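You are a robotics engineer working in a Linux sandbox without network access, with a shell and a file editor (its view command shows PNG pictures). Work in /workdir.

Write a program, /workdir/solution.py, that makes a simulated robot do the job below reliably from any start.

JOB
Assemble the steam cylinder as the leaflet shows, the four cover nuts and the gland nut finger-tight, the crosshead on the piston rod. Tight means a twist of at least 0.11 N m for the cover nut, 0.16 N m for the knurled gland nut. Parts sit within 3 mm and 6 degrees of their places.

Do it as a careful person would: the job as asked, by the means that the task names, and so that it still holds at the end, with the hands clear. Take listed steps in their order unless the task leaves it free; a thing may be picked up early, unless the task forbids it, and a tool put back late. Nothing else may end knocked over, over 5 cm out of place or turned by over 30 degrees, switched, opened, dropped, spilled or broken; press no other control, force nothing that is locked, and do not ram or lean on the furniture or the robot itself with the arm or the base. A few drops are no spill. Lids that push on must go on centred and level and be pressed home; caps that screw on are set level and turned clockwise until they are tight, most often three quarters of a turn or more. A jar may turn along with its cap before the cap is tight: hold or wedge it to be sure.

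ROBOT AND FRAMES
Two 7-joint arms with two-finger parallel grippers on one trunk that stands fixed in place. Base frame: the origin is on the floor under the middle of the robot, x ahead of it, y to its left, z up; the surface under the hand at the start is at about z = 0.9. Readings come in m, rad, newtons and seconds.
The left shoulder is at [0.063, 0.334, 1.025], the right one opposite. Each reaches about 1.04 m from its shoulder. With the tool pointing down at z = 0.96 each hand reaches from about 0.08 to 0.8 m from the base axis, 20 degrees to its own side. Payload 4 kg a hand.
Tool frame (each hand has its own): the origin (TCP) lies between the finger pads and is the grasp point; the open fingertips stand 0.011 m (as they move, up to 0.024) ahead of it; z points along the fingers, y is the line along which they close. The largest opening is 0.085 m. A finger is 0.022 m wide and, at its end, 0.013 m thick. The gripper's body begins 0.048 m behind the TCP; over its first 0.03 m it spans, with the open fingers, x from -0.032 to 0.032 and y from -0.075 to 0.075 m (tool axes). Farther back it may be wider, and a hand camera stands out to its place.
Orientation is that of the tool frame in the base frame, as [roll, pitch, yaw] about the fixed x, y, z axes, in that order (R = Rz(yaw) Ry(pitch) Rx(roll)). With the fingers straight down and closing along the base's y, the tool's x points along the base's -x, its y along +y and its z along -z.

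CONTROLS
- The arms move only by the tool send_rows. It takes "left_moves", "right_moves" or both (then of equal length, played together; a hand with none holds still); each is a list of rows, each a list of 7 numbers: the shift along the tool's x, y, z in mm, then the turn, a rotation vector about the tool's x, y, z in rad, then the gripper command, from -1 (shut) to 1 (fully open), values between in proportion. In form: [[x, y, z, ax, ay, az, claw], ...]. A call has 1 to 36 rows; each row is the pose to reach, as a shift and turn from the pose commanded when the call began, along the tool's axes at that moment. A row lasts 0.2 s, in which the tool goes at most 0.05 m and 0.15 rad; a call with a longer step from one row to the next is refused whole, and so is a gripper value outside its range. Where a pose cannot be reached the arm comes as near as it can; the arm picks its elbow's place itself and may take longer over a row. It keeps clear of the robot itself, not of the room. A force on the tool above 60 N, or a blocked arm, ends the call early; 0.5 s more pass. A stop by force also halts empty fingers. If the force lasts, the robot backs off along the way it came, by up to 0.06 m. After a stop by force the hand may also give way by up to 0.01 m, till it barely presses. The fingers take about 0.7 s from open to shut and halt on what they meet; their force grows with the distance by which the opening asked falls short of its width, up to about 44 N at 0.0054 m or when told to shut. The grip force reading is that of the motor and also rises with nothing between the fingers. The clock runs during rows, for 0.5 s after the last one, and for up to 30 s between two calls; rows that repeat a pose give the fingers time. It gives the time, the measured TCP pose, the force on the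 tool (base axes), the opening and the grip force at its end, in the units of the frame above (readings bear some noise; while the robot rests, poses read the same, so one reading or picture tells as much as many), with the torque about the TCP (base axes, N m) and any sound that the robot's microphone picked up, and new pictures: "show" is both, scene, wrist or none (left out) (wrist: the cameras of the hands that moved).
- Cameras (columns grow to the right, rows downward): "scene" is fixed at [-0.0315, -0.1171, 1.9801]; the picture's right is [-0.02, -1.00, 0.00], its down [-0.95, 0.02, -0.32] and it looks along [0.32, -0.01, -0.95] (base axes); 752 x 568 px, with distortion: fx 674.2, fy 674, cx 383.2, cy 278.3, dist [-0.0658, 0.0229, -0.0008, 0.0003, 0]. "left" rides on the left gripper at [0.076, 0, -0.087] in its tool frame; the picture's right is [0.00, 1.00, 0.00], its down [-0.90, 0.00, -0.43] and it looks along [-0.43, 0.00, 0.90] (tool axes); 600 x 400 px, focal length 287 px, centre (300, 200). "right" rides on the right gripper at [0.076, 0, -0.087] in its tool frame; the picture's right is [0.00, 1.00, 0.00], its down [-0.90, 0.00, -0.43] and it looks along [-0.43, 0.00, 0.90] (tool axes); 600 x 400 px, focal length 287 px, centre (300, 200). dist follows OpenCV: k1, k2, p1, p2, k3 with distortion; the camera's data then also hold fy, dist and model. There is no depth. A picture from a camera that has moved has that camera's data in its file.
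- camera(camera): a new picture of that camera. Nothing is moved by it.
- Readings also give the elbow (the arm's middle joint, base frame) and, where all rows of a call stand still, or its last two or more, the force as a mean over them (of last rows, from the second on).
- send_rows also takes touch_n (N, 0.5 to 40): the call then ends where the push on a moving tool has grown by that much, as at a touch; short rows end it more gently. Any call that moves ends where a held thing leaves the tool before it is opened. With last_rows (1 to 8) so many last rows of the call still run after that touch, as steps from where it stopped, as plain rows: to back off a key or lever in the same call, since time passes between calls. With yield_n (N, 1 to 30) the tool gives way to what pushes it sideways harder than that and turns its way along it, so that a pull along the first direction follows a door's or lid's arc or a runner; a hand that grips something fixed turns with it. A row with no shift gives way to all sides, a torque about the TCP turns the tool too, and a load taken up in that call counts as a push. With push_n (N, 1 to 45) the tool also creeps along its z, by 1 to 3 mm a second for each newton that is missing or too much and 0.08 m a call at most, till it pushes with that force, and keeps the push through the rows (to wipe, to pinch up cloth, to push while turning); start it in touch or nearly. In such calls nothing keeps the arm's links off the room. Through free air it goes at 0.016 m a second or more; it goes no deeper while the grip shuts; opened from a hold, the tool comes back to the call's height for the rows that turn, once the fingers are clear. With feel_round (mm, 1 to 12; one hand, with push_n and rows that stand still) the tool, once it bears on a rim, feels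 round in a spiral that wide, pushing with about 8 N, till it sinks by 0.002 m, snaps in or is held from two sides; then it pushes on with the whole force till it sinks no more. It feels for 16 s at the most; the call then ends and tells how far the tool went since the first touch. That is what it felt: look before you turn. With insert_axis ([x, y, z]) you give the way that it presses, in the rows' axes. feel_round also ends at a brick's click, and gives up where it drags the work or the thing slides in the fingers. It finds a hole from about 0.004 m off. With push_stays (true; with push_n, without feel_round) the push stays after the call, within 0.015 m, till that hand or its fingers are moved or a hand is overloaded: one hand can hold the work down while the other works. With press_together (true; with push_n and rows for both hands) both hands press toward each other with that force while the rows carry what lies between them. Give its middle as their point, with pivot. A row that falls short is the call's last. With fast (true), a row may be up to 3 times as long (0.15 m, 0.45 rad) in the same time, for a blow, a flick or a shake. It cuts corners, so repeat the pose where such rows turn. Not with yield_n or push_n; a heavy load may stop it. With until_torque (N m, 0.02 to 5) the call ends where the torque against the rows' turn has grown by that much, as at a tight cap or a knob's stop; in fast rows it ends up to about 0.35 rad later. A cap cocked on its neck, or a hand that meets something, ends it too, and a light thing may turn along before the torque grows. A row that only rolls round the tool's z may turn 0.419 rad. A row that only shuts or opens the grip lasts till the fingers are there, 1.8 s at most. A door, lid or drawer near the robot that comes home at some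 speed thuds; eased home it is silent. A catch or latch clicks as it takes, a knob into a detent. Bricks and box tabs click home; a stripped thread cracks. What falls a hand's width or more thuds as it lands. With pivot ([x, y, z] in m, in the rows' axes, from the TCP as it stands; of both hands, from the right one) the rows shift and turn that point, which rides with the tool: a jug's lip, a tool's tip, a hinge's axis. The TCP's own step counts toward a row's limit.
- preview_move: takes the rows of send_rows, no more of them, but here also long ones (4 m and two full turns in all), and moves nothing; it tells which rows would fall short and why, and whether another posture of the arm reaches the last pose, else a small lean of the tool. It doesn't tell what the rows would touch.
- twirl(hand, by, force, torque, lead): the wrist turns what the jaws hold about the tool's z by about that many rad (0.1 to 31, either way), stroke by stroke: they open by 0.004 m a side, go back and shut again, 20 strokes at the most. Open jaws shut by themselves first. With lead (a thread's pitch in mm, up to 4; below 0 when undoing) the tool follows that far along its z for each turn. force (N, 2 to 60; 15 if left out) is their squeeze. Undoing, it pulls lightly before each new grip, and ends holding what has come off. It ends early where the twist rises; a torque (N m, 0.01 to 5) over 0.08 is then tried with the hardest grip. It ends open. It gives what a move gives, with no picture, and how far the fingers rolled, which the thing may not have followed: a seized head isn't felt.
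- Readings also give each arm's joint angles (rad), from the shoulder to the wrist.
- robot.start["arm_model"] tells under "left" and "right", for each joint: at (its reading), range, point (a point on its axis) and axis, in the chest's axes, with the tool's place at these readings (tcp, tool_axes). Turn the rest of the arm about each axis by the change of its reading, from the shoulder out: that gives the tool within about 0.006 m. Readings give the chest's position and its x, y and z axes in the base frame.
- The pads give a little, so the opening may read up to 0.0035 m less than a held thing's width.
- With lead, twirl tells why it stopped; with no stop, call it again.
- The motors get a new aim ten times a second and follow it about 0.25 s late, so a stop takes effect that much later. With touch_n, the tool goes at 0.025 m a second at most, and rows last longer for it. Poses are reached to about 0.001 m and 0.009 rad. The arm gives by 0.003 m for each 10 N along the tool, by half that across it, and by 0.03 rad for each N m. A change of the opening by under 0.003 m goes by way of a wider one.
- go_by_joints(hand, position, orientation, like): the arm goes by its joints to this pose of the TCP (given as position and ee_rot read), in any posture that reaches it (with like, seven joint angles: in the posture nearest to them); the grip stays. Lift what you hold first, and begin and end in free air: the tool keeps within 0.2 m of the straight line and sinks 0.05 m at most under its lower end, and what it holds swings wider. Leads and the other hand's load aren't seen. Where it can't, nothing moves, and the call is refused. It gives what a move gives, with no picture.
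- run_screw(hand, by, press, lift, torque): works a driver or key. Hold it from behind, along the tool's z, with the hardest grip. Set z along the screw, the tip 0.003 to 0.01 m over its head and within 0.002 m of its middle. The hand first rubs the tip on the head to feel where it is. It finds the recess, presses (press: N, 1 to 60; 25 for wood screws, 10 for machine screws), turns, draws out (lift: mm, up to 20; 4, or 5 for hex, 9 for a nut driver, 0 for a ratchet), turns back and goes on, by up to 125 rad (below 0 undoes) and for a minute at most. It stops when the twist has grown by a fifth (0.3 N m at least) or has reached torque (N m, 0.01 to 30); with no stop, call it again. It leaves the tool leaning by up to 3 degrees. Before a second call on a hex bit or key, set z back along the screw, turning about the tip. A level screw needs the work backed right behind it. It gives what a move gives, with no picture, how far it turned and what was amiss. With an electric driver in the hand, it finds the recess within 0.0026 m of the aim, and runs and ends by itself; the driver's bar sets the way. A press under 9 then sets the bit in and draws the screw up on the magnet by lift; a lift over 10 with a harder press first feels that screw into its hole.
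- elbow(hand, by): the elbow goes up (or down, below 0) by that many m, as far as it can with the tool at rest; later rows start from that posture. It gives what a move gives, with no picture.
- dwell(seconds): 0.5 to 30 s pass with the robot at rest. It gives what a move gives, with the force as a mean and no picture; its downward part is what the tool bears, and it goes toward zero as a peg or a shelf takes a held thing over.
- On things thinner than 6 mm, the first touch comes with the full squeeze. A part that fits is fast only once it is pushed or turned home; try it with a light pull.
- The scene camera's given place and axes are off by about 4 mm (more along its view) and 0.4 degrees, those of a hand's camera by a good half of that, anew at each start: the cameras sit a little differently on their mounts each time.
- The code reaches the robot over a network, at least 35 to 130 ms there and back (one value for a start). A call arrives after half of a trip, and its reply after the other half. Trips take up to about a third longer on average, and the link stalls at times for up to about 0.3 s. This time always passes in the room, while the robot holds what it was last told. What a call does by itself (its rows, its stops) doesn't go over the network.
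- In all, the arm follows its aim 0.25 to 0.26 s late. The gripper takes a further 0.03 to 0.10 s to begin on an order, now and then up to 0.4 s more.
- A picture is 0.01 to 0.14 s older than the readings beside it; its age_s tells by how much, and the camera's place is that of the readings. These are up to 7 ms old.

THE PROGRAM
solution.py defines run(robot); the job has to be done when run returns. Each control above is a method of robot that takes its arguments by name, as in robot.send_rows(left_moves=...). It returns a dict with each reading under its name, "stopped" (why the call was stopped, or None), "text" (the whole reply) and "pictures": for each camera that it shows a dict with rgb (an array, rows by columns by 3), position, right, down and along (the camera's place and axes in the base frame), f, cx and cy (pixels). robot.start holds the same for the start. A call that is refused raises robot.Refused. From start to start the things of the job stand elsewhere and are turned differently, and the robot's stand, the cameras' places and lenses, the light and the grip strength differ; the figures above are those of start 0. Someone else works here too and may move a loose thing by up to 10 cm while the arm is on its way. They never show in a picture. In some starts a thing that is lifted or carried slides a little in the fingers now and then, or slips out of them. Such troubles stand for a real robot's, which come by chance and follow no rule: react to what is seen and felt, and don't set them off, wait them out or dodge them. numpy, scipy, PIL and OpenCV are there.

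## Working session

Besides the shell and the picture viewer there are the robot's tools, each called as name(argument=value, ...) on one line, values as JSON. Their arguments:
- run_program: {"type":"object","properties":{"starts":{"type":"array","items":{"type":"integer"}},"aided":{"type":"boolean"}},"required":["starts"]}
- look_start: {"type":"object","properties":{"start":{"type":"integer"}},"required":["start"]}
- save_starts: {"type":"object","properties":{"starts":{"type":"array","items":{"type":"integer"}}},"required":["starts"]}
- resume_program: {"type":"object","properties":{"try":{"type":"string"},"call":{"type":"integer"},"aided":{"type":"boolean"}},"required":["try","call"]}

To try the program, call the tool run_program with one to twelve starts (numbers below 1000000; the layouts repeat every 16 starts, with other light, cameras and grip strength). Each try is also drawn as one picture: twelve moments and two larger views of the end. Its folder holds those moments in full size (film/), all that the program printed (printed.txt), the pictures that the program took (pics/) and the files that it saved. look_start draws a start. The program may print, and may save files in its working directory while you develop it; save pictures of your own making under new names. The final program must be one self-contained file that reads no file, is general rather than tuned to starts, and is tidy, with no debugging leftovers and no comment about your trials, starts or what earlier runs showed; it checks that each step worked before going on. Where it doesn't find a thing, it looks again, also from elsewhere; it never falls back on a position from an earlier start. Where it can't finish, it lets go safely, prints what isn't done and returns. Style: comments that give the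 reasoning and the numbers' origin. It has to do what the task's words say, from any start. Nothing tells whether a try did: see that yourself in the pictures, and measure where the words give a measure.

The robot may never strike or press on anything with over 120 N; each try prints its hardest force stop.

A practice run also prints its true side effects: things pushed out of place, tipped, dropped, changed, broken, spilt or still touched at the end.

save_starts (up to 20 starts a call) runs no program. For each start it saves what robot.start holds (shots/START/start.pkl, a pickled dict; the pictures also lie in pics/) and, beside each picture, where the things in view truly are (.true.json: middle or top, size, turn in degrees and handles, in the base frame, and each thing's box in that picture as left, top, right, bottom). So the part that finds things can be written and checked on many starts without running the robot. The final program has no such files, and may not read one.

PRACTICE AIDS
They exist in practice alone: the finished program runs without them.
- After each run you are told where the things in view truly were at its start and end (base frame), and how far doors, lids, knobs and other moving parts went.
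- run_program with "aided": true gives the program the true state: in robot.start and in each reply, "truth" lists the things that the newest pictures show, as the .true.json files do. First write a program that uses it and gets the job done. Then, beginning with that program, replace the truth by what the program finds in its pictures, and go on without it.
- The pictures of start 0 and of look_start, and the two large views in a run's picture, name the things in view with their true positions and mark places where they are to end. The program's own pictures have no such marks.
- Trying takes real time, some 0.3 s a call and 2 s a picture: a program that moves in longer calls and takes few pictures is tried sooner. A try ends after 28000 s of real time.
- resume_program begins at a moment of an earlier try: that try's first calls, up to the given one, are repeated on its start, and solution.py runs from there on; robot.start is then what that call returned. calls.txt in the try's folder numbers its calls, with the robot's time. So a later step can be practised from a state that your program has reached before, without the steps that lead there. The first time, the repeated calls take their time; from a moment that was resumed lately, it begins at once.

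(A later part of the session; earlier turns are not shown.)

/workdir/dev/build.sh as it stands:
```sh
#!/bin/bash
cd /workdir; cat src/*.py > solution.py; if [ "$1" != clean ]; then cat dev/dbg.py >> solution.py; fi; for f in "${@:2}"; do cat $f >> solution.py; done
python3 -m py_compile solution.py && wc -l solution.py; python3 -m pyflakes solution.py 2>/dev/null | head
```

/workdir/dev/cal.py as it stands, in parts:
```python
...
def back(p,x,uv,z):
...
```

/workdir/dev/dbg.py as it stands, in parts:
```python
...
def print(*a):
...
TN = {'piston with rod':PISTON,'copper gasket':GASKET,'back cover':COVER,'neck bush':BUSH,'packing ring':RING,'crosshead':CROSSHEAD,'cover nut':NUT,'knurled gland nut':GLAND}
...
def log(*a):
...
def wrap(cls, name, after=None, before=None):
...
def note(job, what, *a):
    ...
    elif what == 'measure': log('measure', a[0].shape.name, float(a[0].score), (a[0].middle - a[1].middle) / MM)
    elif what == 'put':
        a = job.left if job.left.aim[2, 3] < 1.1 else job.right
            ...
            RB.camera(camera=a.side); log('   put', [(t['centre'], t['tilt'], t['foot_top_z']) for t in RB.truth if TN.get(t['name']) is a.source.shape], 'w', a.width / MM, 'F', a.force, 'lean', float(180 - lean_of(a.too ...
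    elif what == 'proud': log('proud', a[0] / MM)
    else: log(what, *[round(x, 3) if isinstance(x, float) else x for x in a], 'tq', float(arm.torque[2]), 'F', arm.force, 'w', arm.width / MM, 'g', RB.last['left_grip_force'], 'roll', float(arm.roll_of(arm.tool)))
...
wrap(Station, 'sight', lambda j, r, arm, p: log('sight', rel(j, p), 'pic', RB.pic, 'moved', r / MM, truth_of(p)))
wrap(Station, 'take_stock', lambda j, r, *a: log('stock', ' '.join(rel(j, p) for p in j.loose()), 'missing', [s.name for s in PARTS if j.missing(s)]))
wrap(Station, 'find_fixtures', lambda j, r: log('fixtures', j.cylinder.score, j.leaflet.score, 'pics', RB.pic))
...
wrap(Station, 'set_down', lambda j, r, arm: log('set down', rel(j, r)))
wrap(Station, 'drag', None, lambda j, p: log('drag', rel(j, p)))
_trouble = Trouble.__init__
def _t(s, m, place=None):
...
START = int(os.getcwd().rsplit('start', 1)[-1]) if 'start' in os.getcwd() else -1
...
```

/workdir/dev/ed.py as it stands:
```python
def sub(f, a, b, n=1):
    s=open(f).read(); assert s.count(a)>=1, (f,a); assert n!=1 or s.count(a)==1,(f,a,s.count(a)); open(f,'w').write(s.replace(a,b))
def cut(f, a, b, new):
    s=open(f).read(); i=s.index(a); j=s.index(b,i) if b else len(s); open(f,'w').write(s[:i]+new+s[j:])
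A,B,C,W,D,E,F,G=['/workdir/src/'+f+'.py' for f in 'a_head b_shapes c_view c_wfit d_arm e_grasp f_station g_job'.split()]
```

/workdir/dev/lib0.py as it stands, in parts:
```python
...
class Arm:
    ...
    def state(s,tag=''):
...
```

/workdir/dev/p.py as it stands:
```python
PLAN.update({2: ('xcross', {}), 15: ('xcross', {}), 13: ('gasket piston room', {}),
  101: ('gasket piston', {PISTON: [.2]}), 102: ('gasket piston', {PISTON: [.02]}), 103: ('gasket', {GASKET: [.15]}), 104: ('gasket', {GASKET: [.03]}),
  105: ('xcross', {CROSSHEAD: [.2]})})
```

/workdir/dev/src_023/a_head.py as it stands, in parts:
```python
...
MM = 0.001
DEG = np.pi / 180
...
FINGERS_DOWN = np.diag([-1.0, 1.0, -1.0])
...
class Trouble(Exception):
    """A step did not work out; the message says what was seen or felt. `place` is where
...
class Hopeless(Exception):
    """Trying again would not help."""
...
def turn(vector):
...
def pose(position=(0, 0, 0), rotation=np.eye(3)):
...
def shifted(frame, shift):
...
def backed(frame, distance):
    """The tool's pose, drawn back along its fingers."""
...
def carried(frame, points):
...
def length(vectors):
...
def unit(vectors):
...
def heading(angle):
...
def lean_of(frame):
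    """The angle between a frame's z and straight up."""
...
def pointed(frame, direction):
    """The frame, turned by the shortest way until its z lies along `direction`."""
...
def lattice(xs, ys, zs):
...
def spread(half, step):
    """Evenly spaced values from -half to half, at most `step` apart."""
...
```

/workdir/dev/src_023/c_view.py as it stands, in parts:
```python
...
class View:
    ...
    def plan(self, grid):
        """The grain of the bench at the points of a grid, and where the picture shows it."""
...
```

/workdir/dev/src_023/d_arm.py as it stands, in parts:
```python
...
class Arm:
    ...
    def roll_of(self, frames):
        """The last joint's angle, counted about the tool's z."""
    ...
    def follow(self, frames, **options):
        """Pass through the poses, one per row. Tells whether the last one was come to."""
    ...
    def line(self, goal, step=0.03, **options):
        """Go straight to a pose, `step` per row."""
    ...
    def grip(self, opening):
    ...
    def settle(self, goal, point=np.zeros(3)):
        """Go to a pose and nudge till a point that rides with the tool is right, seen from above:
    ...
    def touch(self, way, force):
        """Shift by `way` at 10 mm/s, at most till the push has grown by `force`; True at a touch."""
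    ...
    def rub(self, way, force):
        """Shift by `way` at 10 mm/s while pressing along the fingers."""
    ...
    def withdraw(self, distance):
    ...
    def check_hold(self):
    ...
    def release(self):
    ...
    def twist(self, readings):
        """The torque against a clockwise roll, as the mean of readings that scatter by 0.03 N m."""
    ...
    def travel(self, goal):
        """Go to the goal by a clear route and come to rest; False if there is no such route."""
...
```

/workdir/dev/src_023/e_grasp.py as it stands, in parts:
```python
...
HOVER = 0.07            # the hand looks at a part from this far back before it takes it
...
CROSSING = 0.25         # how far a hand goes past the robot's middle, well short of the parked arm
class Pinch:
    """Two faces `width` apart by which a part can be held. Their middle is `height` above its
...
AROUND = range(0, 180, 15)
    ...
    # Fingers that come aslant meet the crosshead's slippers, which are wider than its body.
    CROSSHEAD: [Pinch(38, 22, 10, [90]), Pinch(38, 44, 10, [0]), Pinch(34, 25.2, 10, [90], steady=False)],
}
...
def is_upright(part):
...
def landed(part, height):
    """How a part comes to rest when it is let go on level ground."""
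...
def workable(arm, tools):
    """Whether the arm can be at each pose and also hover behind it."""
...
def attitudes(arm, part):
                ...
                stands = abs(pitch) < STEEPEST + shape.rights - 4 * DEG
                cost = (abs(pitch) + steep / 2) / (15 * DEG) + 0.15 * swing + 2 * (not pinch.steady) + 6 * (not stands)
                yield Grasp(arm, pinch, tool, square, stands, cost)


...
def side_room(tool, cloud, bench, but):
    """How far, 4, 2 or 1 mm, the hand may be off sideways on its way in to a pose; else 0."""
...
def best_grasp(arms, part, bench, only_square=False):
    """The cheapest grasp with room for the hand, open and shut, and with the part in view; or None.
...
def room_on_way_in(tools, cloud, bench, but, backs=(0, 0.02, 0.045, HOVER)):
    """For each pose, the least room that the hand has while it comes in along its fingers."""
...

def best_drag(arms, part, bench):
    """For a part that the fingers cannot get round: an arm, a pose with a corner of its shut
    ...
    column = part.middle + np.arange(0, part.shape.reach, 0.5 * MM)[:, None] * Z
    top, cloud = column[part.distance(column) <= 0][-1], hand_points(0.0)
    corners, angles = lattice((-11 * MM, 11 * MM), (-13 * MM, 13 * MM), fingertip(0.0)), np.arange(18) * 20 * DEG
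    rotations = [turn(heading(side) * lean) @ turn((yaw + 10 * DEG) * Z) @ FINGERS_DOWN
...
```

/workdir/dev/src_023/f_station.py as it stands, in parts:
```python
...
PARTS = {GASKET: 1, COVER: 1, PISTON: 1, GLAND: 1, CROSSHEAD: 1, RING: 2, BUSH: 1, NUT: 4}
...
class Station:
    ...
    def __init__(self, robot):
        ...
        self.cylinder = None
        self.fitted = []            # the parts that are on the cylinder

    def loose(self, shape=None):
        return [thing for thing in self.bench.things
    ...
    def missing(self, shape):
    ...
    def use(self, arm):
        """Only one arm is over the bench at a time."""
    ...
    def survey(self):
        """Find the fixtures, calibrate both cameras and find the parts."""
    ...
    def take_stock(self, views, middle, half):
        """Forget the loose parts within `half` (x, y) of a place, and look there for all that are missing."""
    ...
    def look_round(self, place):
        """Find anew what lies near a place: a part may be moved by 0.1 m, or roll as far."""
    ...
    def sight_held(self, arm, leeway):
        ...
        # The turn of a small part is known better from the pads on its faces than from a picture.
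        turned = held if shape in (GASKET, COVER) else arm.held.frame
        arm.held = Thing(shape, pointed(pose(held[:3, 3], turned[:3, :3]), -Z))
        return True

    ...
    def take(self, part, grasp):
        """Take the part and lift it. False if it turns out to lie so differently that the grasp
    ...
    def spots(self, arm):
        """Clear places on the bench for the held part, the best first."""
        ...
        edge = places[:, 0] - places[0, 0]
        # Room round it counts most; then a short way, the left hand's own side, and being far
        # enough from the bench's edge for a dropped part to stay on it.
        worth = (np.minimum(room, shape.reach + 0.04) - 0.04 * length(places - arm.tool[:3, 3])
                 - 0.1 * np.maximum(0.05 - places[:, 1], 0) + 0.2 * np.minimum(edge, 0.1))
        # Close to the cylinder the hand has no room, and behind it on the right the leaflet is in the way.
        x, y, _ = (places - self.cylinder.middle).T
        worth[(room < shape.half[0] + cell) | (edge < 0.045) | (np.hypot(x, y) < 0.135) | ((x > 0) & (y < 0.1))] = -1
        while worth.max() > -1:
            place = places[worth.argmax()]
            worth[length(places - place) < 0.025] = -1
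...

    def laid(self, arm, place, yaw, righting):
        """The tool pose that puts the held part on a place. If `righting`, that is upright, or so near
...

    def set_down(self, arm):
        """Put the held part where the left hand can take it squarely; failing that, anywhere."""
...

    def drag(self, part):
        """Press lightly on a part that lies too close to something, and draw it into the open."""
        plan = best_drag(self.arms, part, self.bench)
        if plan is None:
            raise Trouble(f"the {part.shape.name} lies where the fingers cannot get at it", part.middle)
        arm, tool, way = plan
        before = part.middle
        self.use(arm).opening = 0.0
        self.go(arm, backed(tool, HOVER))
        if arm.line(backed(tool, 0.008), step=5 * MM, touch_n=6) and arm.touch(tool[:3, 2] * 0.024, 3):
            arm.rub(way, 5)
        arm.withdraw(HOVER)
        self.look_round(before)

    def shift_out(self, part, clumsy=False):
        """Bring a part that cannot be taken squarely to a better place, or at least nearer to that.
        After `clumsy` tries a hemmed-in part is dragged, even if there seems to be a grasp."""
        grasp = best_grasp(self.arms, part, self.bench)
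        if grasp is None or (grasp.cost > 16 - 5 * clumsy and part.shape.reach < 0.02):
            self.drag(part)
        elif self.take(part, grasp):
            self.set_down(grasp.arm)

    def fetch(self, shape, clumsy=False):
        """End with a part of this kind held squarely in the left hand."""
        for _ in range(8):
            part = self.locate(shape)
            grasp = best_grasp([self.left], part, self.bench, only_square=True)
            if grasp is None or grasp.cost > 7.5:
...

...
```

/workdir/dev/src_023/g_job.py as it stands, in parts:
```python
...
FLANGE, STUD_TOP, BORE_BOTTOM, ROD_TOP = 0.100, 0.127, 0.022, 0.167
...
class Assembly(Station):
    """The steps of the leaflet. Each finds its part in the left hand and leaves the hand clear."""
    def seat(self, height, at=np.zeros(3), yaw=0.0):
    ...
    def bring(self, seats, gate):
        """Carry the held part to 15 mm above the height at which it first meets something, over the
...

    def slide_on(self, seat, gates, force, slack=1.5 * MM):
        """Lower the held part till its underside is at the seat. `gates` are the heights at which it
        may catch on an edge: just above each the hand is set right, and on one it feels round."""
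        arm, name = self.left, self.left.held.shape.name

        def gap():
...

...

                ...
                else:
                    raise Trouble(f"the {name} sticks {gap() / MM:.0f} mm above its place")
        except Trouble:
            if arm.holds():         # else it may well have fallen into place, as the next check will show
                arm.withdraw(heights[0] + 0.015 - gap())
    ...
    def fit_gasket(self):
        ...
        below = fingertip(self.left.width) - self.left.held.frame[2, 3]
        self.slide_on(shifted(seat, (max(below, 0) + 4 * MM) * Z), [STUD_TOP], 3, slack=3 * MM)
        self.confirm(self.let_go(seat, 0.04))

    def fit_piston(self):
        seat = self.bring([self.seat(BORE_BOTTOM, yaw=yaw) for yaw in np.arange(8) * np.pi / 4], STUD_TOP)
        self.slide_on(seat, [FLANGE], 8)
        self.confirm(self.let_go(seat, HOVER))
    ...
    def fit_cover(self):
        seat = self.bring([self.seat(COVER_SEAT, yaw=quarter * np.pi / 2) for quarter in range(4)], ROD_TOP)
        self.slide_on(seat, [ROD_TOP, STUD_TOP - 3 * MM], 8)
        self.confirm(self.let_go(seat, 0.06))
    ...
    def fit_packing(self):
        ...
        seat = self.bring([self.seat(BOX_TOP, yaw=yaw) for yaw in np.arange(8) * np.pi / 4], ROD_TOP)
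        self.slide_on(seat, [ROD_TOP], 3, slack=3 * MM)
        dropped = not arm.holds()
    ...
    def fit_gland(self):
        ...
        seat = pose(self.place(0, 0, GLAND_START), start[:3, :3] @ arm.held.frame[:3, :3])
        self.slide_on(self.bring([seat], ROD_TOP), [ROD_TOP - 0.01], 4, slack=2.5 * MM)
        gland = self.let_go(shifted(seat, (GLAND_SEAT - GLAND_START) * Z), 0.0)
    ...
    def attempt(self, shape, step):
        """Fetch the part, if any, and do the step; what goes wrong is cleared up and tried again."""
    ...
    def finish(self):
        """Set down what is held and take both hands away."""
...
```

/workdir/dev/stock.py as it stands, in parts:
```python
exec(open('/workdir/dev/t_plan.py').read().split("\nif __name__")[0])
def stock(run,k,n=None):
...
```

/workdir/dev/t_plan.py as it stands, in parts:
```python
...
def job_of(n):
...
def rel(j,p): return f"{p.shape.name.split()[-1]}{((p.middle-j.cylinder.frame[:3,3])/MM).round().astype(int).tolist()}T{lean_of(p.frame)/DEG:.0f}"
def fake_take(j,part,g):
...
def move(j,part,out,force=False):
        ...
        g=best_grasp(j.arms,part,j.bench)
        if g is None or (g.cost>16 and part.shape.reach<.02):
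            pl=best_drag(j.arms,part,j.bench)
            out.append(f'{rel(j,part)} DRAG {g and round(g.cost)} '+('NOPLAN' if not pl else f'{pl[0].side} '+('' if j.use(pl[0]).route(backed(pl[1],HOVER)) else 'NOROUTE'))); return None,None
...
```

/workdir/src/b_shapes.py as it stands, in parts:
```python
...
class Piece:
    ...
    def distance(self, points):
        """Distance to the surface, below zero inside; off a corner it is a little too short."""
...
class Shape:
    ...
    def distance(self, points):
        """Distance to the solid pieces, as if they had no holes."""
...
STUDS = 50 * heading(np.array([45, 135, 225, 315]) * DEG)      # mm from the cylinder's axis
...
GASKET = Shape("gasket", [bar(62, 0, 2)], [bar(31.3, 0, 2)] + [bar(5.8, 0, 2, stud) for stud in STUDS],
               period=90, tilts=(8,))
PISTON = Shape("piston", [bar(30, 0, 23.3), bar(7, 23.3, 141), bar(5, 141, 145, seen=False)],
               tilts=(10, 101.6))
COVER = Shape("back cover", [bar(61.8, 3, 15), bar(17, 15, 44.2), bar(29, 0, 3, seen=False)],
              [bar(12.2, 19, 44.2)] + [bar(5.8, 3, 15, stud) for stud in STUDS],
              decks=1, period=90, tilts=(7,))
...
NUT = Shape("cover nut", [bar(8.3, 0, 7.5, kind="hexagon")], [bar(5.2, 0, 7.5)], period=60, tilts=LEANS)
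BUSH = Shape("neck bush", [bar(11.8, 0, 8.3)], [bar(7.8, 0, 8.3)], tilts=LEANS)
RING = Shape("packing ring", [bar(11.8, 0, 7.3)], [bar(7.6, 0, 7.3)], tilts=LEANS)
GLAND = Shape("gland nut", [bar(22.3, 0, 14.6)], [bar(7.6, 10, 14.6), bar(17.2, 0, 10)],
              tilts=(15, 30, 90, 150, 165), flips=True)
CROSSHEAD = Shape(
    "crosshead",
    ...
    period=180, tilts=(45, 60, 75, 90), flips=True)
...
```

```bash
cd /workdir; cat > /tmp/a.py <<'E'
exec(open('/workdir/dev/stock.py').read())
j,V,args=stock('023_start2',25); j.take_stock(V,*args)
p=j.loose(CROSSHEAD)[0]
def show(j,p):
    for arms in ([j.left],[j.right]):
        g=best_grasp(arms,p,j.bench)
        if g: print(rel(j,p),g.arm.side,round(g.cost,1),g.stands,'lean',round(180-lean_of(g.tool)/DEG),'pitch',round(180-lean_of(np.linalg.inv(p.frame)@g.tool)/DEG),g.pinch.width,'axis',p.frame[:3,2]*100)
    return best_grasp(j.arms,p,j.bench)
g=show(j,p); print(fake_take(j,p,g)); arm=g.arm
S=list(itertools.islice(j.spots(arm),60)); print(len(S),[tuple(((s-j.cylinder.frame[:3,3])[:2]/MM).round().astype(int).tolist()) for s in S])
cloud=hand_points(arm.pinch.opening, arm.held_width)
for s in S:
    T=np.array([j.laid(arm,s,y,True) for y in np.arange(24)*15*DEG]); ok=workable(arm,T)
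    n2=sum(side_room(shifted(t,2*MM*Z),cloud,j.bench,[])>=2*MM for t in T[ok])
    print(ok.sum(),n2,end=' | ')
print(180-lean_of(T[0])/DEG, CROSSHEAD.rights/DEG)
j=job_of(2); show(j,j.loose(CROSSHEAD)[0])
E
python3 /tmp/a.py
```

```text
crosshead[-65, -552, 22]T89 right 14.0 True lean 29 pitch 60 0.0252 axis [ 47. -88.   2.]
True
60 [(32, 155), (47, 175), (32, 195), (62, 195), (82, 210), (47, 215), (107, 215), (192, 200), (147, 215), (67, 230), (32, 235), (172, 215), (197, 225), (177, 240), (-13, 305), (22, 260), (-38, 310), (-63, 315), (-88, 315), (-23, 330), (-48, 335), (-73, 340), (-98, 340), (197, 255), (92, 235), (7, 285), (-73, -535), (17, 175), (-113, 310), (127, 235), (17, 215), (52, 250), (12, 135), (47, 135), (152, 245), (197, 175), (-78, -510), (87, 185), (167, 190), (122, 195), (62, 155), (7, 240), (-3, 345), (-93, -550), (-128, 55), (-123, 335), (-53, 290), (-78, 290), (-18, 280), (77, 255), (2, 195), (42, 275), (12, 310), (-53, -505), (172, 265), (-3, 155), (-93, -485), (-53, -550), (197, 150), (197, 285)]
0 0 | 0 0 | 0 0 | 0 0 | 0 0 | 0 0 | 0 0 | 0 0 | 0 0 | 0 0 | 0 0 | 0 0 | 0 0 | 0 0 | 0 0 | 0 0 | 0 0 | 0 0 | 0 0 | 0 0 | 0 0 | 0 0 | 0 0 | 0 0 | 0 0 | 0 0 | 16 8 | 0 0 | 0 0 | 0 0 | 0 0 | 0 0 | 0 0 | 0 0 | 0 0 | 0 0 | 16 8 | 0 0 | 0 0 | 0 0 | 0 0 | 0 0 | 0 0 | 15 9 | 0 0 | 0 0 | 0 0 | 0 0 | 0 0 | 0 0 | 0 0 | 0 0 | 0 0 | 16 5 | 0 0 | 0 0 | 16 9 | 16 5 | 0 0 | 0 0 | 51.0 16.567323276708994
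crosshead[-18, -182, 25]T57 left 12.2 True lean 12 pitch 45 0.0252 axis [84. -1. 54.]
crosshead[-18, -182, 25]T57 right 11.4 True lean 12 pitch 45 0.0252 axis [84. -1. 54.]
```

```bash
cd /workdir; cut -c1-230 runs/023_start101/log.txt | sed -n '/DROPPED/,$p' | head -60; grep DROPPED runs/023_start10[245]/log.txt | cut -c1-250
```

```text
[157] DROPPED piston hand [ 84.1 119.9 279.6] [(array([135.9, 179.5,  72. ]), 0)] pic 25
[157] TROUBLE injected drop pic 25 call 86
[179] stock cover[84, 303, 22] 0.75 nut[-139, -413, 7] 0.76 crosshead[-60, -338, 35] 0.70 ring[-43, -395, 4] 0.88 ring[150, -60, 4] 0.88 bush[-146, 59, 4] 0.79 nut[-68, 67, 14] 0.77 nut[-32, -235, 4] 0.72 nut[-114, -255, 12] 0.72 
[179] take piston[137, 180, 72] 0.73 left cost 0.01 lean 0.01 cpu 30.82
[182] sight piston[136, 180, 72] 0.80 pic 30 moved 0.35 true-est [-0.6 -0.5 -0.5] tilt 0 dyaw 0 z 0.9
[185] sight piston[137, 180, 72] 0.81 pic 31 moved 0.43 true-est [-0.7 -0.2 -0.5] tilt 0 dyaw 0 z 0.9
[189] grip piston 0.78 pic 32 d [-0.9  0.9  0.1] turn [-0.3 -0.2 -0.3] true-est [-0.8 -0.5 -1. ] tilt 0 dyaw 0 z 0.9 w 13.90
[191] took True 13.90
[194] grip piston 0.74 pic 33 d [-4.8 -0.7 -1.1] turn [ 0.1 -3.6  0.4] true-est [-0.9 -1.2 -1.9] tilt 3 dyaw 0 z 1.04 w 13.90
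[202]    call 114 send_rows left {'touch_n': 8} row 14 TOUCH F [-0.2 -0.9 -3.9] at [ 456.7   85.6 1097.3]
[209]    call 115 send_rows left {'push_n': 10, 'feel_round': 4} row 2 it sank and bears again, or is held from two sides F [-0.3  0.  -4.2] at [ 455.9   80.7 1038.3]
[210] slide gate 78.00 gap 1.69 F [-0.2  0.6  1.1]
[217]    call 119 send_rows left {'touch_n': 8} row 17 TOUCH F [ 0.6 -2.2 -7.3] at [ 455.5   84.3 1089.7]
[223]    call 120 send_rows left {'push_n': 10, 'feel_round': 4} row 2 it sank and bears again, or is held from two sides F [ 0.3 -1.6 -4.6] at [ 455.2   82.  1039.7]
[225]    call 121 send_rows left {'touch_n': 8} row 3 TOUCH F [ 0.2 -1.  -5.8] at [ 455.7   81.1 1039.3]
[225] slide gate 78.00 gap 2.50 F [ 0.2 -1.  -5.8]
[232]    call 125 send_rows left {'touch_n': 8} row 13 TOUCH F [ 1.  -0.3 -5.3] at [ 455.6   85.5 1097.7]
[238]    call 126 send_rows left {'push_n': 10, 'feel_round': 4} row 2 it sank and bears again, or is held from two sides F [-0.2  0.7 -5.7] at [ 456.7   81.8 1040.6]
[240]    call 127 send_rows left {'touch_n': 8} row 3 TOUCH F [-0.4  0.4 -4.6] at [ 456.4   81.3 1040.5]
[240] slide gate 78.00 gap 3.78 F [-0.4  0.4 -4.6]
[245]    call 129 send_rows left {'touch_n': 8} row 13 TOUCH F [-0.9 -1.  -9.2] at [ 456.3   84.9 1096.2]
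[250]    call 130 send_rows left {'push_n': 10, 'feel_round': 4} row 2 it sank and bears again, or is held from two sides F [-0.2  0.1 -6.1] at [ 455.8   82.  1041.2]
[252]    call 131 send_rows left {'touch_n': 8} row 4 TOUCH F [-1.   0.  -5.8] at [ 455.8   81.4 1041. ]
[252] slide gate 78.00 gap 4.26 F [-1.   0.  -5.8]
[252] TROUBLE the piston sticks 4 mm above its place pic 33 call 131
[262]    call 135 send_rows left {'touch_n': np.float64(8.040089284923432)} row 15 TOUCH F [ 0.7 -0.5 -4.6] at [ 592.9  265.2 1019.5]
[265] set down piston[137, 180, 72] 1.00
[265] take piston[137, 180, 72] 1.00 left cost 0.00 lean 0.00 cpu 32.23
[267] sight piston[138, 184, 72] 0.74 pic 34 moved 4.77 true-est [-0.9 -0.8  0.5] tilt 0 dyaw 0 z 0.9
[267] took False 22.20
[267] take piston[138, 184, 72] 0.74 left cost 0.00 lean 0.03 cpu 32.65
[268] sight piston[138, 184, 72] 0.77 pic 35 moved 0.24 true-est [-0.8 -1.   0.5] tilt 0 dyaw 0 z 0.9
[272] sight piston[138, 184, 72] 0.77 pic 36 moved 0.39 true-est [-1.  -0.7  0.5] tilt 0 dyaw 0 z 0.9
[276] grip piston 0.69 pic 37 d [-0.6 -0.1  0. ] turn [ 0.2 -1.   1.1] true-est [ 0.4 -1.   0.2] tilt 0 dyaw 0 z 0.9 w 14.00
[278] took True 14.00
[281] grip piston 0.75 pic 38 d [-2.8 -0.1  6.4] turn [ 0.3 -2.   1.4] true-est [-0.3 -0.2 -0.9] tilt 2 dyaw 0 z 1.036 w 14.00
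[294] slide gate 78.00 gap 1.78 F [-1.4 -1.6  1. ]
[308]    call 161 send_rows left {'touch_n': 8} row 6 TOUCH F [ 1.3 -1.3 -5.1] at [ 455.9   83.8 1049.1]
[327]    call 163 send_rows left {'touch_n': 8} row 4 TOUCH F [ 1.1  0.5 -4.6] at [ 451.8   79.9 1049. ]
[327] slide gate 78.00 gap 4.24 F [ 1.1  0.5 -4.6]
[340]    call 168 send_rows left {'touch_n': 8} row 6 TOUCH F [-0.2 -0.4 -6.3] at [ 456.1   83.9 1049.2]
[359]    call 170 send_rows left {'touch_n': 8} row 4 TOUCH F [-0.4  0.9 -3.5] at [ 454.2   78.  1049. ]
[359] slide gate 78.00 gap 4.17 F [-0.4  0.9 -3.5]
[373]    call 175 send_rows left {'touch_n': 8} row 7 TOUCH F [ 0.2 -0.9 -4.6] at [ 456.4   83.8 1049.2]
[391]    call 177 send_rows left {'touch_n': 8} row 3 TOUCH F [-1.9 -1.2 -3. ] at [ 458.2   82.2 1048.5]
[391] slide gate 78.00 gap 3.69 F [-1.9 -1.2 -3. ]
[391] TROUBLE the piston sticks 4 mm above its place pic 38 call 177
[401]    call 181 send_rows left {'touch_n': np.float64(8.040089284923432)} row 12 TOUCH F [ 0.1  0.2 -5. ] at [ 591.   267.5 1030.2]
[404] end cpu 33.95 MB 278 pics 38 calls 183
runs/023_start102/log.txt:[152] DROPPED piston hand [  0.    0.1 254.8] [(array([  1.3,  -3.4, 186.1]), 1)] pic 25
runs/023_start104/log.txt:[128] DROPPED gasket hand [-42.7 -10.2 158.8] [(array([-52.8,  43.5,  90.2]), 42)] pic 21
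runs/023_start105/log.txt:[130] DROPPED crosshead hand [-88.  -63.1 214.1] [(array([-47.1, -95.8,  18.4]), 90)] pic 19
```

```bash
cd /workdir; python3 dev/t_pics.py 023_start104 22,23,24,25 100 0 500 300 1.5 2; cut -c1-200 runs/023_start104/log.txt | tail -8
```

```text
64
[124] took True 31.70
[128] DROPPED gasket hand [-42.7 -10.2 158.8] [(array([-52.8,  43.5,  90.2]), 42)] pic 21
[128] TROUBLE injected drop pic 21 call 62
[155] stock cover[69, 274, 22] 0.72 piston[133, 0, 73] 0.79 nut[-141, -490, 7] 0.70 crosshead[-114, -306, 35] 0.63 ring[-107, -390, 4] 0.83 ring[-31, -477, 4] 0.77 nut[-81, -461, 4] 0.70 bush[32, 107,
[231] stock cover[69, 274, 22] 0.71 piston[133, 0, 73] 0.78 nut[-141, -490, 7] 0.70 crosshead[-114, -306, 35] 0.63 ring[-107, -390, 4] 0.83 bush[32, 107, 5] 0.80 ring[-31, -477, 4] 0.76 nut[-162, -24,
[331] stock cover[69, 275, 22] 0.70 piston[133, 0, 73] 0.71 nut[-140, -491, 7] 0.75 crosshead[-114, -306, 35] 0.65 ring[-106, -390, 4] 0.83 bush[32, 107, 4] 0.81 ring[-31, -477, 4] 0.75 nut[-169, 66, 
[433] stock cover[69, 274, 22] 0.69 piston[133, 0, 73] 0.69 nut[-140, -491, 7] 0.74 crosshead[-114, -306, 35] 0.61 ring[-31, -477, 4] 0.82 ring[-107, -390, 4] 0.82 bush[32, 106, 4] 0.76 nut[-81, -461,
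[466] end cpu 118.92 MB 288 pics 64 calls 190
```

View /workdir/v/m.png

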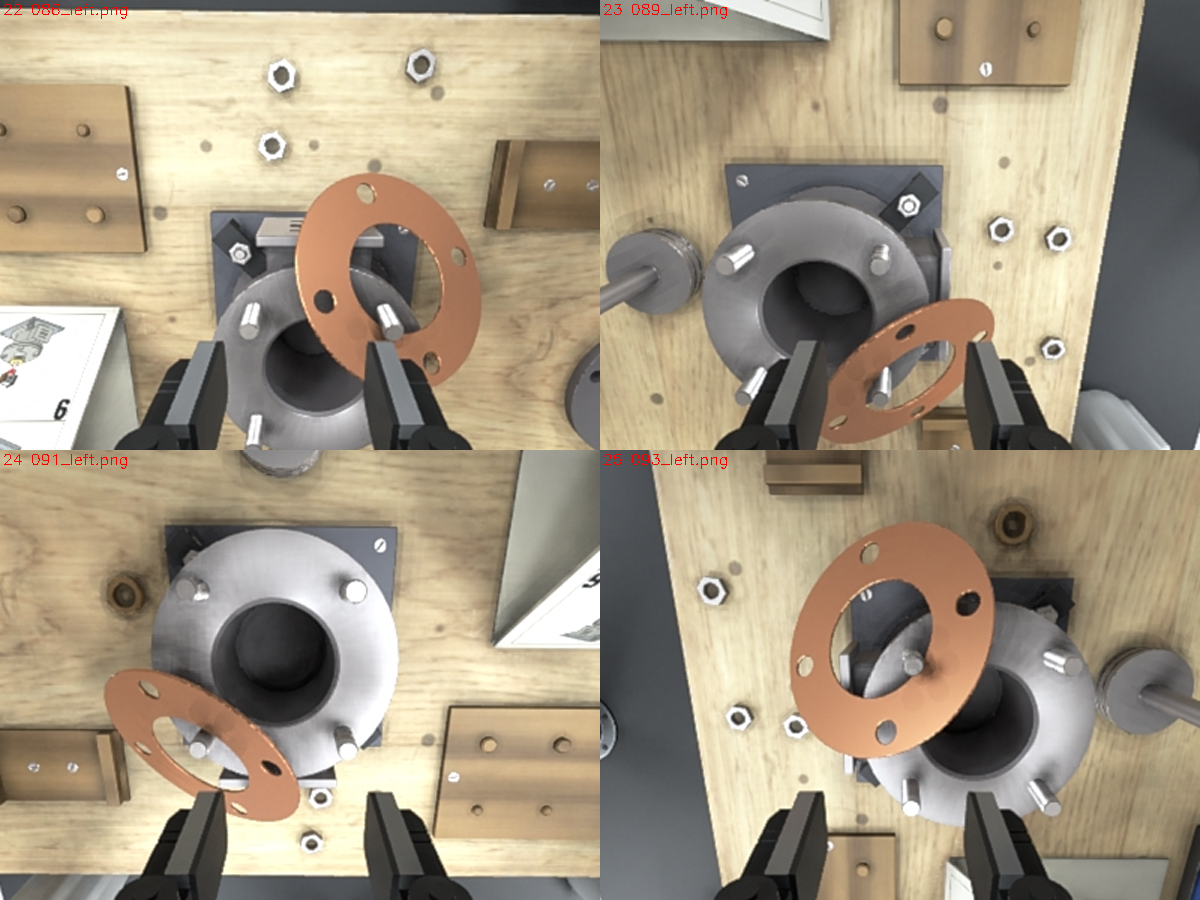

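```bash
cd /workdir; python3 - <<'E'
exec(open('dev/ed.py').read())
cut(E,'def best_drag',None,'''def best_drag(arms, part, bench, chance):
    """For a part that the fingers cannot get round: an arm, a pose with a corner of its shut fingertips
    on the part or in its hole, and the 30 mm shift that draws the part most into the open; or None.
    `chance` decides between plans about as good, so that one that has failed is not repeated for ever."""
    column = part.middle + np.arange(0, part.shape.reach, 0.5 * MM)[:, None] * Z
    top, cloud = column[part.distance(column).argmin() + np.sum(part.distance(column) <= 0) * 0], hand_points(0.0)
    top = column[part.distance(column) <= 0][-1]
    corners = lattice((-TIP_HALF, TIP_HALF), (-TIP_THICK, TIP_THICK), fingertip(0.0) / MM) * MM
    # Rolled aslant to its lean, the tip has one corner lowest, with both its edges rising from there.
    angles = np.arange(18) * 20 * DEG + chance.uniform(0, 20 * DEG)
    rotations = [turn(side * Z) @ turn(lean * DEG * Y) @ turn((roll + quarter) * DEG * Z) @ FINGERS_DOWN
                 for side, lean, roll, quarter in itertools.product(angles, (25, 38, 50), (30, 60), (0, 90, 180, 270))]
    tools = np.array([pose(top - rotation @ corners[(corners @ rotation[2]).argmin()], rotation)
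                      for rotation in rotations])
    tools = tools[np.any([workable(arm, tools) for arm in arms], 0)]
    rooms = room_on_way_in(tools, cloud, bench, [part])
    tools, rooms = tools[rooms > 0], rooms[rooms > 0]
    body = carried(part.frame, part.shape.skin) + 2 * MM * Z
    around = lattice(spread(0.04, 0.01), spread(0.04, 0.01), bench.height + np.array([0.004, 0.1]))
    plans = []
    for way in 0.03 * heading(angles) if len(tools) else ():
        blocked = np.mean([np.clip(-bench.distance(body + way * share, [part]).min(), 0, 0.01)
                           for share in (0.2, 0.6, 1)])
        crowded = np.mean(bench.distance(around + (top + way) * (1, 1, 0), [part]) < 0)
        ends = tools + pose(way) - pose()
        room = np.min([rooms, room_on_way_in((tools + ends) / 2, cloud, bench, [part], [2 * MM]),
                       room_on_way_in(ends, cloud, bench, [part])], 0)
        # The unit is 1 mm of room, which counts up to 4 mm. As much is lost for each 3 % of the ground
        # round the goal that is taken up, or 0.3 mm that the part would run into something. A hand that
        # leans the way it goes has its steep side against the hole's rim, and gains up to 2.5.
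        worth = (np.minimum(room / MM, 4) - crowded / 0.03 - blocked / (0.3 * MM)
                 - 3.3 * tools[:, :3, 2] @ unit(way) + chance.uniform(0, 1, len(tools)))
        plans += [(worth[number] + (arm.side == "left"), arm, tools[number], way) for arm in arms
                  for number in np.flatnonzero((room > 0) & workable(arm, tools) & workable(arm, ends))]
    for _, arm, tool, way in sorted(plans, key=lambda plan: -plan[0])[:20]:
        yield arm, tool, way
''')
sub(E,'''    top, cloud = column[part.distance(column).argmin() + np.sum(part.distance(column) <= 0) * 0], hand_points(0.0)
    top = column[part.distance(column) <= 0][-1]
''','''    top, cloud = column[part.distance(column) <= 0][-1], hand_points(0.0)
''')
sub(E,'def best_drag(arms, part, bench, chance):','def drags(arms, part, bench, chance):')
sub(E,'''draws the part most into the open; or None.
    `chance` decides between plans about as good, so that one that has failed is not repeated for ever."""''','''draws the part into the open. The best come first;
    `chance` decides between plans about as good, so that one that has failed is not repeated for ever."""''')
sub(E,'''    for _, arm, tool, way in sorted(plans, key=lambda plan: -plan[0])[:20]:
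        yield arm, tool, way
''','''    return [plan[1:] for plan in sorted(plans, key=lambda plan: -plan[0])[:20]]
''')
sub(E,'''Pinch(34, 25.2, 10, [90], steady=False)],''','''Pinch(34, 25.2, 10, [90], steady=False),
                Pinch(7, 25.6, 8, AROUND, steady=False)],''')
sub(E,'''                cost = (abs(pitch) + steep / 2) / (15 * DEG) + 0.15 * swing + 2 * (not pinch.steady) + 6 * (not stands)
''','''                cost = ((abs(pitch) + steep / 2) / (15 * DEG) + 0.15 * swing + 2 * (not pinch.steady)
                        + 6 * (not stands) + 2 * (arm.side == "right"))
''')
cut(F,'    def drag(self, part):','    def fetch(','''    def drag(self, part):
        """Press lightly on a part that lies too close to something, and draw it into the open.
        False if there is no way to."""
        for arm, tool, way in drags(self.arms, part, self.bench, self.chance):
            self.use(arm).opening = 0.0
            if arm.travel(backed(tool, HOVER)):
                self.note("drag", part, arm, tool, way)
                if arm.line(backed(tool, 0.012), step=5 * MM, touch_n=6):
                    arm.settle(backed(tool, 0.008))
                    if arm.touch(tool[:3, 2] * 0.024, 3):
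                        arm.rub(way, 5)
                arm.withdraw(HOVER)
                self.look_round(part.middle)
                return True
        return False

    def shift_out(self, part, clumsy=False):
        """Bring a part that cannot be taken squarely to a better place, or at least nearer to that.
        After `clumsy` tries a hemmed-in part is dragged, even if there seems to be a grasp."""
        grasp = best_grasp(self.arms, part, self.bench)
        if (grasp is None or (grasp.cost > 18 - 6 * clumsy and part.shape.reach < 0.02)) and self.drag(part):
            return
        if grasp is None:
            raise Trouble(f"the {part.shape.name} lies where the fingers cannot get at it", part.middle)
        if self.take(part, grasp):
            self.set_down(grasp.arm)

''')
sub(F,'''        self.fitted = []            # the parts that are on the cylinder
''','''        self.fitted = []            # the parts that are on the cylinder
        self.chance = np.random.default_rng(0)
''')
cut(F,'        # Room round it counts most;','        while worth.max() > -1:','''        # Room round it counts most; then a short way, the left hand's own side, and being far
        # enough from the bench's edge for a dropped part to stay on it.
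        worth = (np.minimum(room, shape.reach + 0.04) - 0.04 * length(places - arm.tool[:3, 3])
                 - 0.1 * np.maximum(0.05 - places[:, 1], 0) - (places[:, 1] < -CROSSING) / 10 + 0.2 * np.minimum(edge, 0.1))
        # Close to the cylinder the hand has no room, and behind it on the right the leaflet is in the way.
        x, y, _ = (places - self.cylinder.middle).T
        worth[(room < shape.half[0] + cell) | (edge < 0.045) | (np.hypot(x, y) < 0.135) | ((x > 0) & (y < 0.1))
              | (arm.sign * places[:, 1] < -CROSSING)] = -1
''')
cut(F,'    def set_down(self, arm):','    def drag(self','''    def placings(self, arm):
        """Tool poses at which to let go of the held part, each with the part as it will then lie. First come
        those after which the left hand can take it well, then any that right it, and last its old place."""
        held, cloud = arm.held, hand_points(arm.pinch.opening, arm.held_width)
        places = list(itertools.islice(self.spots(arm), 60))
        for (righting, choosy), place in itertools.product(((True, True), (True, False), (False, False)), places):
            tools = np.array([self.laid(arm, place, yaw, righting) for yaw in np.arange(24) * 15 * DEG])
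            tools = tools[workable(arm, tools) & workable(arm, tools + pose(0.025 * Z) - pose())]
            for tool in sorted(tools, key=lambda tool: abs(arm.roll_of(tool) - arm.roll_of(arm.aim))):
                part = landed(Thing(held.shape, tool @ held.frame), place[2])
                if (side_room(shifted(tool, 2 * MM * Z), cloud, self.bench, []) < 2 * MM
                        or self.bench.distance(carried(part.frame, held.shape.skin) + 4 * MM * Z).min() < 2 * MM):
                    continue
                regrasp = choosy and best_grasp([self.left], part, self.bench, only_square=is_upright(part))
                if not choosy or (regrasp and regrasp.stands and (regrasp.cost < 3 or not is_upright(part))):
                    yield tool, part
        yield arm.source.frame @ np.linalg.inv(held.frame), arm.source

    def set_down(self, arm):
        """Put the held part on the bench and draw the hand back."""
        for tool, part in self.placings(arm):
            if arm.travel(shifted(tool, 0.025 * Z)):
                arm.check_hold()
                arm.touch(-0.033 * Z, 3 + 60 * part.shape.reach)
                arm.check_hold()
                arm.release()
                self.bench.things.append(part)
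                arm.withdraw(HOVER)
                return part
        raise Hopeless(f"there is no free place to set the {arm.held.shape.name} down")

''')
sub(F,'''        turned = held if shape in (GASKET, COVER) else arm.held.frame
        arm.held = Thing(shape, pointed(pose(held[:3, 3], turned[:3, :3]), -Z))
''','''        # So is its lean, unless a large part has plainly swung between the pads.
        turned = held if shape in (GASKET, COVER) else arm.held.frame
        swung = shape.reach > 0.05 and np.pi - lean_of(held) > 1.5 * DEG
        arm.held = Thing(shape, pointed(pose(held[:3, 3], turned[:3, :3]), held[:3, 2] if swung else -Z))
''')
sub(G,'''    def slide_on(self, seat, gates, force, slack=1.5 * MM):
        """Lower the held part till its underside is at the seat. `gates` are the heights at which it
        may catch on an edge: just above each the hand is set right, and on one it feels round."""''','''    def slide_on(self, seat, gates, force, slack=6 * MM):
        """Lower the held part till its underside is at the seat. `gates` are the heights at which it
        may catch on an edge: just above each the hand is set right, and on one it feels round. It counts
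        as down within `slack`, which allows for its sliding in the fingers but is less than the last gate."""''')
sub(G,"[STUD_TOP], 3, slack=3 * MM)\n        self.confirm","[STUD_TOP], 3)\n        self.confirm")
sub(G,"self.slide_on(seat, [FLANGE], 8)","self.slide_on(seat, [FLANGE], 8, slack=0.012)")
sub(G,"[ROD_TOP, STUD_TOP - 3 * MM], 8)","[ROD_TOP, STUD_TOP - 3 * MM], 8, slack=2.5 * MM)")
sub(G,"self.slide_on(seat, [ROD_TOP], 3, slack=3 * MM)","self.slide_on(seat, [ROD_TOP], 3)")
sub(G,"[ROD_TOP - 0.01], 4, slack=2.5 * MM)","[ROD_TOP - 0.01], 4)")
sub(G,'''                else:
                    raise Trouble(f"the {name} sticks {gap() / MM:.0f} mm above its place")
''','''                if gap() > max(after + 6 * MM, slack, gate / 3):
                    raise Trouble(f"the {name} sticks {gap() / MM:.0f} mm above its place")
''')
sub(G,'''It counts
        as down within `slack`, which allows for its sliding in the fingers but is less than the last gate."""''','''It counts
        as down within `slack`, or in the end within a third of the last gate: it may slide in the fingers."""''')
sub('dev/t_plan.py',"pl=best_drag(j.arms,part,j.bench)","pl=(drags(j.arms,part,j.bench,j.chance) or [None])[0]")
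sub('dev/t_plan.py',"g.cost>16","g.cost>18")
cut('dev/dbg.py',"    elif what == 'put':","    elif what == 'proud'","""    elif what == 'drag':
        p, ar, tool, way = a; log('drag', rel(job, p), ar.side, 'z', tool[:3, 2] * 100, 'x', tool[:3, 0] * 100, 'way', way / MM, 'cpu', time.process_time())
""")
sub('dev/dbg.py',"wrap(Station, 'drag', None, lambda j, p: log('drag', rel(j, p)))\n","")
E
cat > /tmp/a.py <<'E'
exec(open('/workdir/dev/stock.py').read())
for run,k in (('023_start13',38),('023_start13',48),('023_start13',64),('023_start105',68)):
    j,V,args=stock(run,k); j.take_stock(V,*args)
    for p in j.loose():
        if length((p.middle-j.cylinder.middle)[:2])<.11:
            t=time.time(); g=best_grasp(j.arms,p,j.bench); print(run,k,rel(j,p),round(p.score,2),g and (g.arm.side,round(g.cost,1),round(180-lean_of(g.tool)/DEG)),round(time.time()-t,1))
            t=time.time(); P=drags(j.arms,p,j.bench,j.chance); print('    ',len(P),[(a.side,T[:3,2]*100,w/MM) for a,T,w in P[:2]],round(time.time()-t,1))
E
python3 /tmp/a.py
```

```text
023_start13 38 nut[35, 67, 14]T0 1.0 None 5.2
     20 [('left', array([-46., -61., -64.]), array([ 9., 29.,  0.])), ('left', array([-64., -41., -64.]), array([ 9., 29.,  0.]))] 1.0
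023_start13 38 nut[64, -89, 7]T89 0.66 ('left', np.float64(17.5), 14) 1.9
     20 [('left', array([-36., -22., -91.]), array([30., -4.,  0.])), ('left', array([-36., -22., -91.]), array([ 26., -14.,   0.]))] 1.0
023_start13 48 nut[34, 64, 14]T0 0.75 None 3.9
     20 [('left', array([-46., -61., -64.]), array([18., 24.,  0.])), ('left', array([-46., -61., -64.]), array([ 9., 29.,  0.]))] 0.7
023_start13 64 nut[36, 63, 11]T53 0.59 None 3.9
     12 [('left', array([-46., -61., -64.]), array([ 9., 29.,  0.])), ('left', array([-46., -61., -64.]), array([18., 24.,  0.]))] 0.7
023_start105 68 nut[-9, 72, 14]T0 1.0 ('left', np.float64(13.7), 15) 3.9
     20 [('left', array([ 30., -71., -64.]), array([-1., 30.,  0.])), ('left', array([ 52., -56., -64.]), array([-12.,  28.,   0.]))] 1.0
023_start105 68 crosshead[-36, -101, 12]T89 0.73 None 1.9
     20 [('left', array([ -7.,  61., -79.]), array([ 22., -21.,   0.])), ('left', array([ 18.,  75., -64.]), array([ 22., -21.,   0.]))] 3.9
```

```bash
cd /workdir; cat > dev/x4.py <<'E'

# soak: START -> (steps, names of the parts to drop in turn)
import copy
PLAN = {}
def exp_run(robot, steps, drops, umax=.13):
    job = Assembly(robot); rng = np.random.default_rng(START); state = dict(at=None)
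    N = dict(gasket=GASKET, piston=PISTON, cover=COVER, nut=NUT, bush=BUSH, ring=RING, gland=GLAND, cross=CROSSHEAD)
    def carry():
        job.bring([job.seat(.15, yaw=y * np.pi / 2) for y in range(4)], ROD_TOP); job.set_down(job.left)
    S = dict(gasket=(GASKET, job.fit_gasket), piston=(PISTON, job.fit_piston), room=(None, job.clear_surroundings), cover=(COVER, job.fit_cover),
             nut=(NUT, job.fit_nut), bush=(BUSH, job.fit_packing), ring=(RING, job.fit_packing), gland=(GLAND, job.fit_gland), cross=(CROSSHEAD, job.fit_crosshead),
             xcross=(CROSSHEAD, carry), xgland=(GLAND, carry))
    def drop():
        arm = job.left; sh = arm.held.shape
        for _ in range(50):
            u, az = umax * rng.random(), rng.uniform(60, 270) * DEG
            at = u * heading(az) + (STUDS[rng.integers(4)] * MM if sh is NUT else 0)
            h = (STUD_TOP if sh in (NUT, GASKET, PISTON) and at[:2] @ at[:2] > .03 ** 2 or sh in (GASKET, PISTON) else ROD_TOP) + .015 + rng.uniform(0, .02)
            if at[0] > -.13 and arm.travel(job.seat(h, at, rng.uniform(0, 7)) @ np.linalg.inv(arm.held.frame)): break
        arm.check_hold()
        v = -unit(at) * .02
        arm.opening = arm.pinch.opening + .01; arm.follow([shifted(arm.aim, v * .3), shifted(arm.aim, v * .5)]); arm.twist(3); arm.grip(0.0)
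        log('DROPPED', sh.name, (at / MM).round(), h / MM, 'pic', RB.pic, 'call', RB.n)
        state['dropped'] = True
        arm.check_hold()
    try:
        job.survey()
        for s in steps.split():
            job.attempt(*S[s]); print('done', s)
        for name in drops.split():
            sh = N[name]
            if PARTS[sh] - sum(p.shape is sh for p in job.fitted) < 1: continue
            state['dropped'] = False; t0 = RB.last['time']
            def step():
                if not state['dropped']: return drop()
                job.set_down(job.left)
            try:
                job.attempt(sh, step); print('RECOVERED', name, round(RB.last['time'] - t0))
            except Hopeless as t:
                print('FAILED', name, t, 'pic', RB.pic); log('FAILED')
                if any(a.held for a in job.arms): break
                PARTS[sh] -= 1
                if job.loose(sh) and job.missing(sh) < 0:
                    p = min(job.loose(sh), key=lambda part: length(part.middle - job.cylinder.middle)); p.shape = copy.copy(sh)
    except (Trouble, Hopeless, robot.Refused) as t:
        print('GIVING UP', t)
    job.finish()
_full = _run
def _run(robot):
    return exp_run(robot, *PLAN[START]) if START in PLAN else _full(robot)
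E
python3 - <<'E'
exec(open('dev/ed.py').read())
sub('dev/dbg.py',"""wrap(Station, 'take_stock', lambda j, r, *a: log('stock', ' '.join(rel(j, p) for p in j.loose()), 'missing', [s.name for s in PARTS if j.missing(s)]))""",
"""def stock_log(j, r, views, middle, half):
    T = {(t['name'], tuple(t['centre'])): t for v in views for t in getattr(v, 'truth', []) if t['name'] in TN}.values()
    known = [p for p in j.bench.things if p.shape.name in [s.name for s in PARTS]]
    def match(p, t): return TN[t['name']].name == p.shape.name and length(p.middle - t['centre']) < (.005 if p.shape.reach < .05 else .015)
    old = getattr(j, 'old', [])
    log('stock', RB.pic, ' '.join(rel(j, p) for p in j.loose() if not any(length(p.middle - o) < .002 for o in old)), 'missing', [s.name for s in PARTS if j.missing(s)],
        'UNSEEN', [(t['name'], ((t['centre'] - j.cylinder.frame[:3, 3]) / MM).round().astype(int).tolist(), t['tilt']) for t in T if not any(match(p, t) for p in known)],
        'GHOST', [rel(j, p) for p in j.loose() if (np.abs(p.middle - middle)[:2] < half).all() and not any(match(p, t) for t in T)])
    j.old = [p.middle for p in j.loose()]
wrap(Station, 'take_stock', stock_log)""")
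open('dev/p.py','w').write("""PLAN.update({13: ('gasket piston room cover', 'nut nut ring nut nut bush nut ring nut gland nut cross'),
  2: ('xcross gasket piston room cover', 'nut ring nut gland nut bush nut cross nut ring gland'),
  11: ('gasket piston room cover', 'nut ring nut bush nut gland nut ring cross nut nut cross'),
  9: ('gasket piston room cover', 'ring nut nut gland bush nut cross nut ring nut gland nut')})
""")
E
dev/build.sh x dev/x4.py dev/p.py
```

```text
2028 solution.py
```

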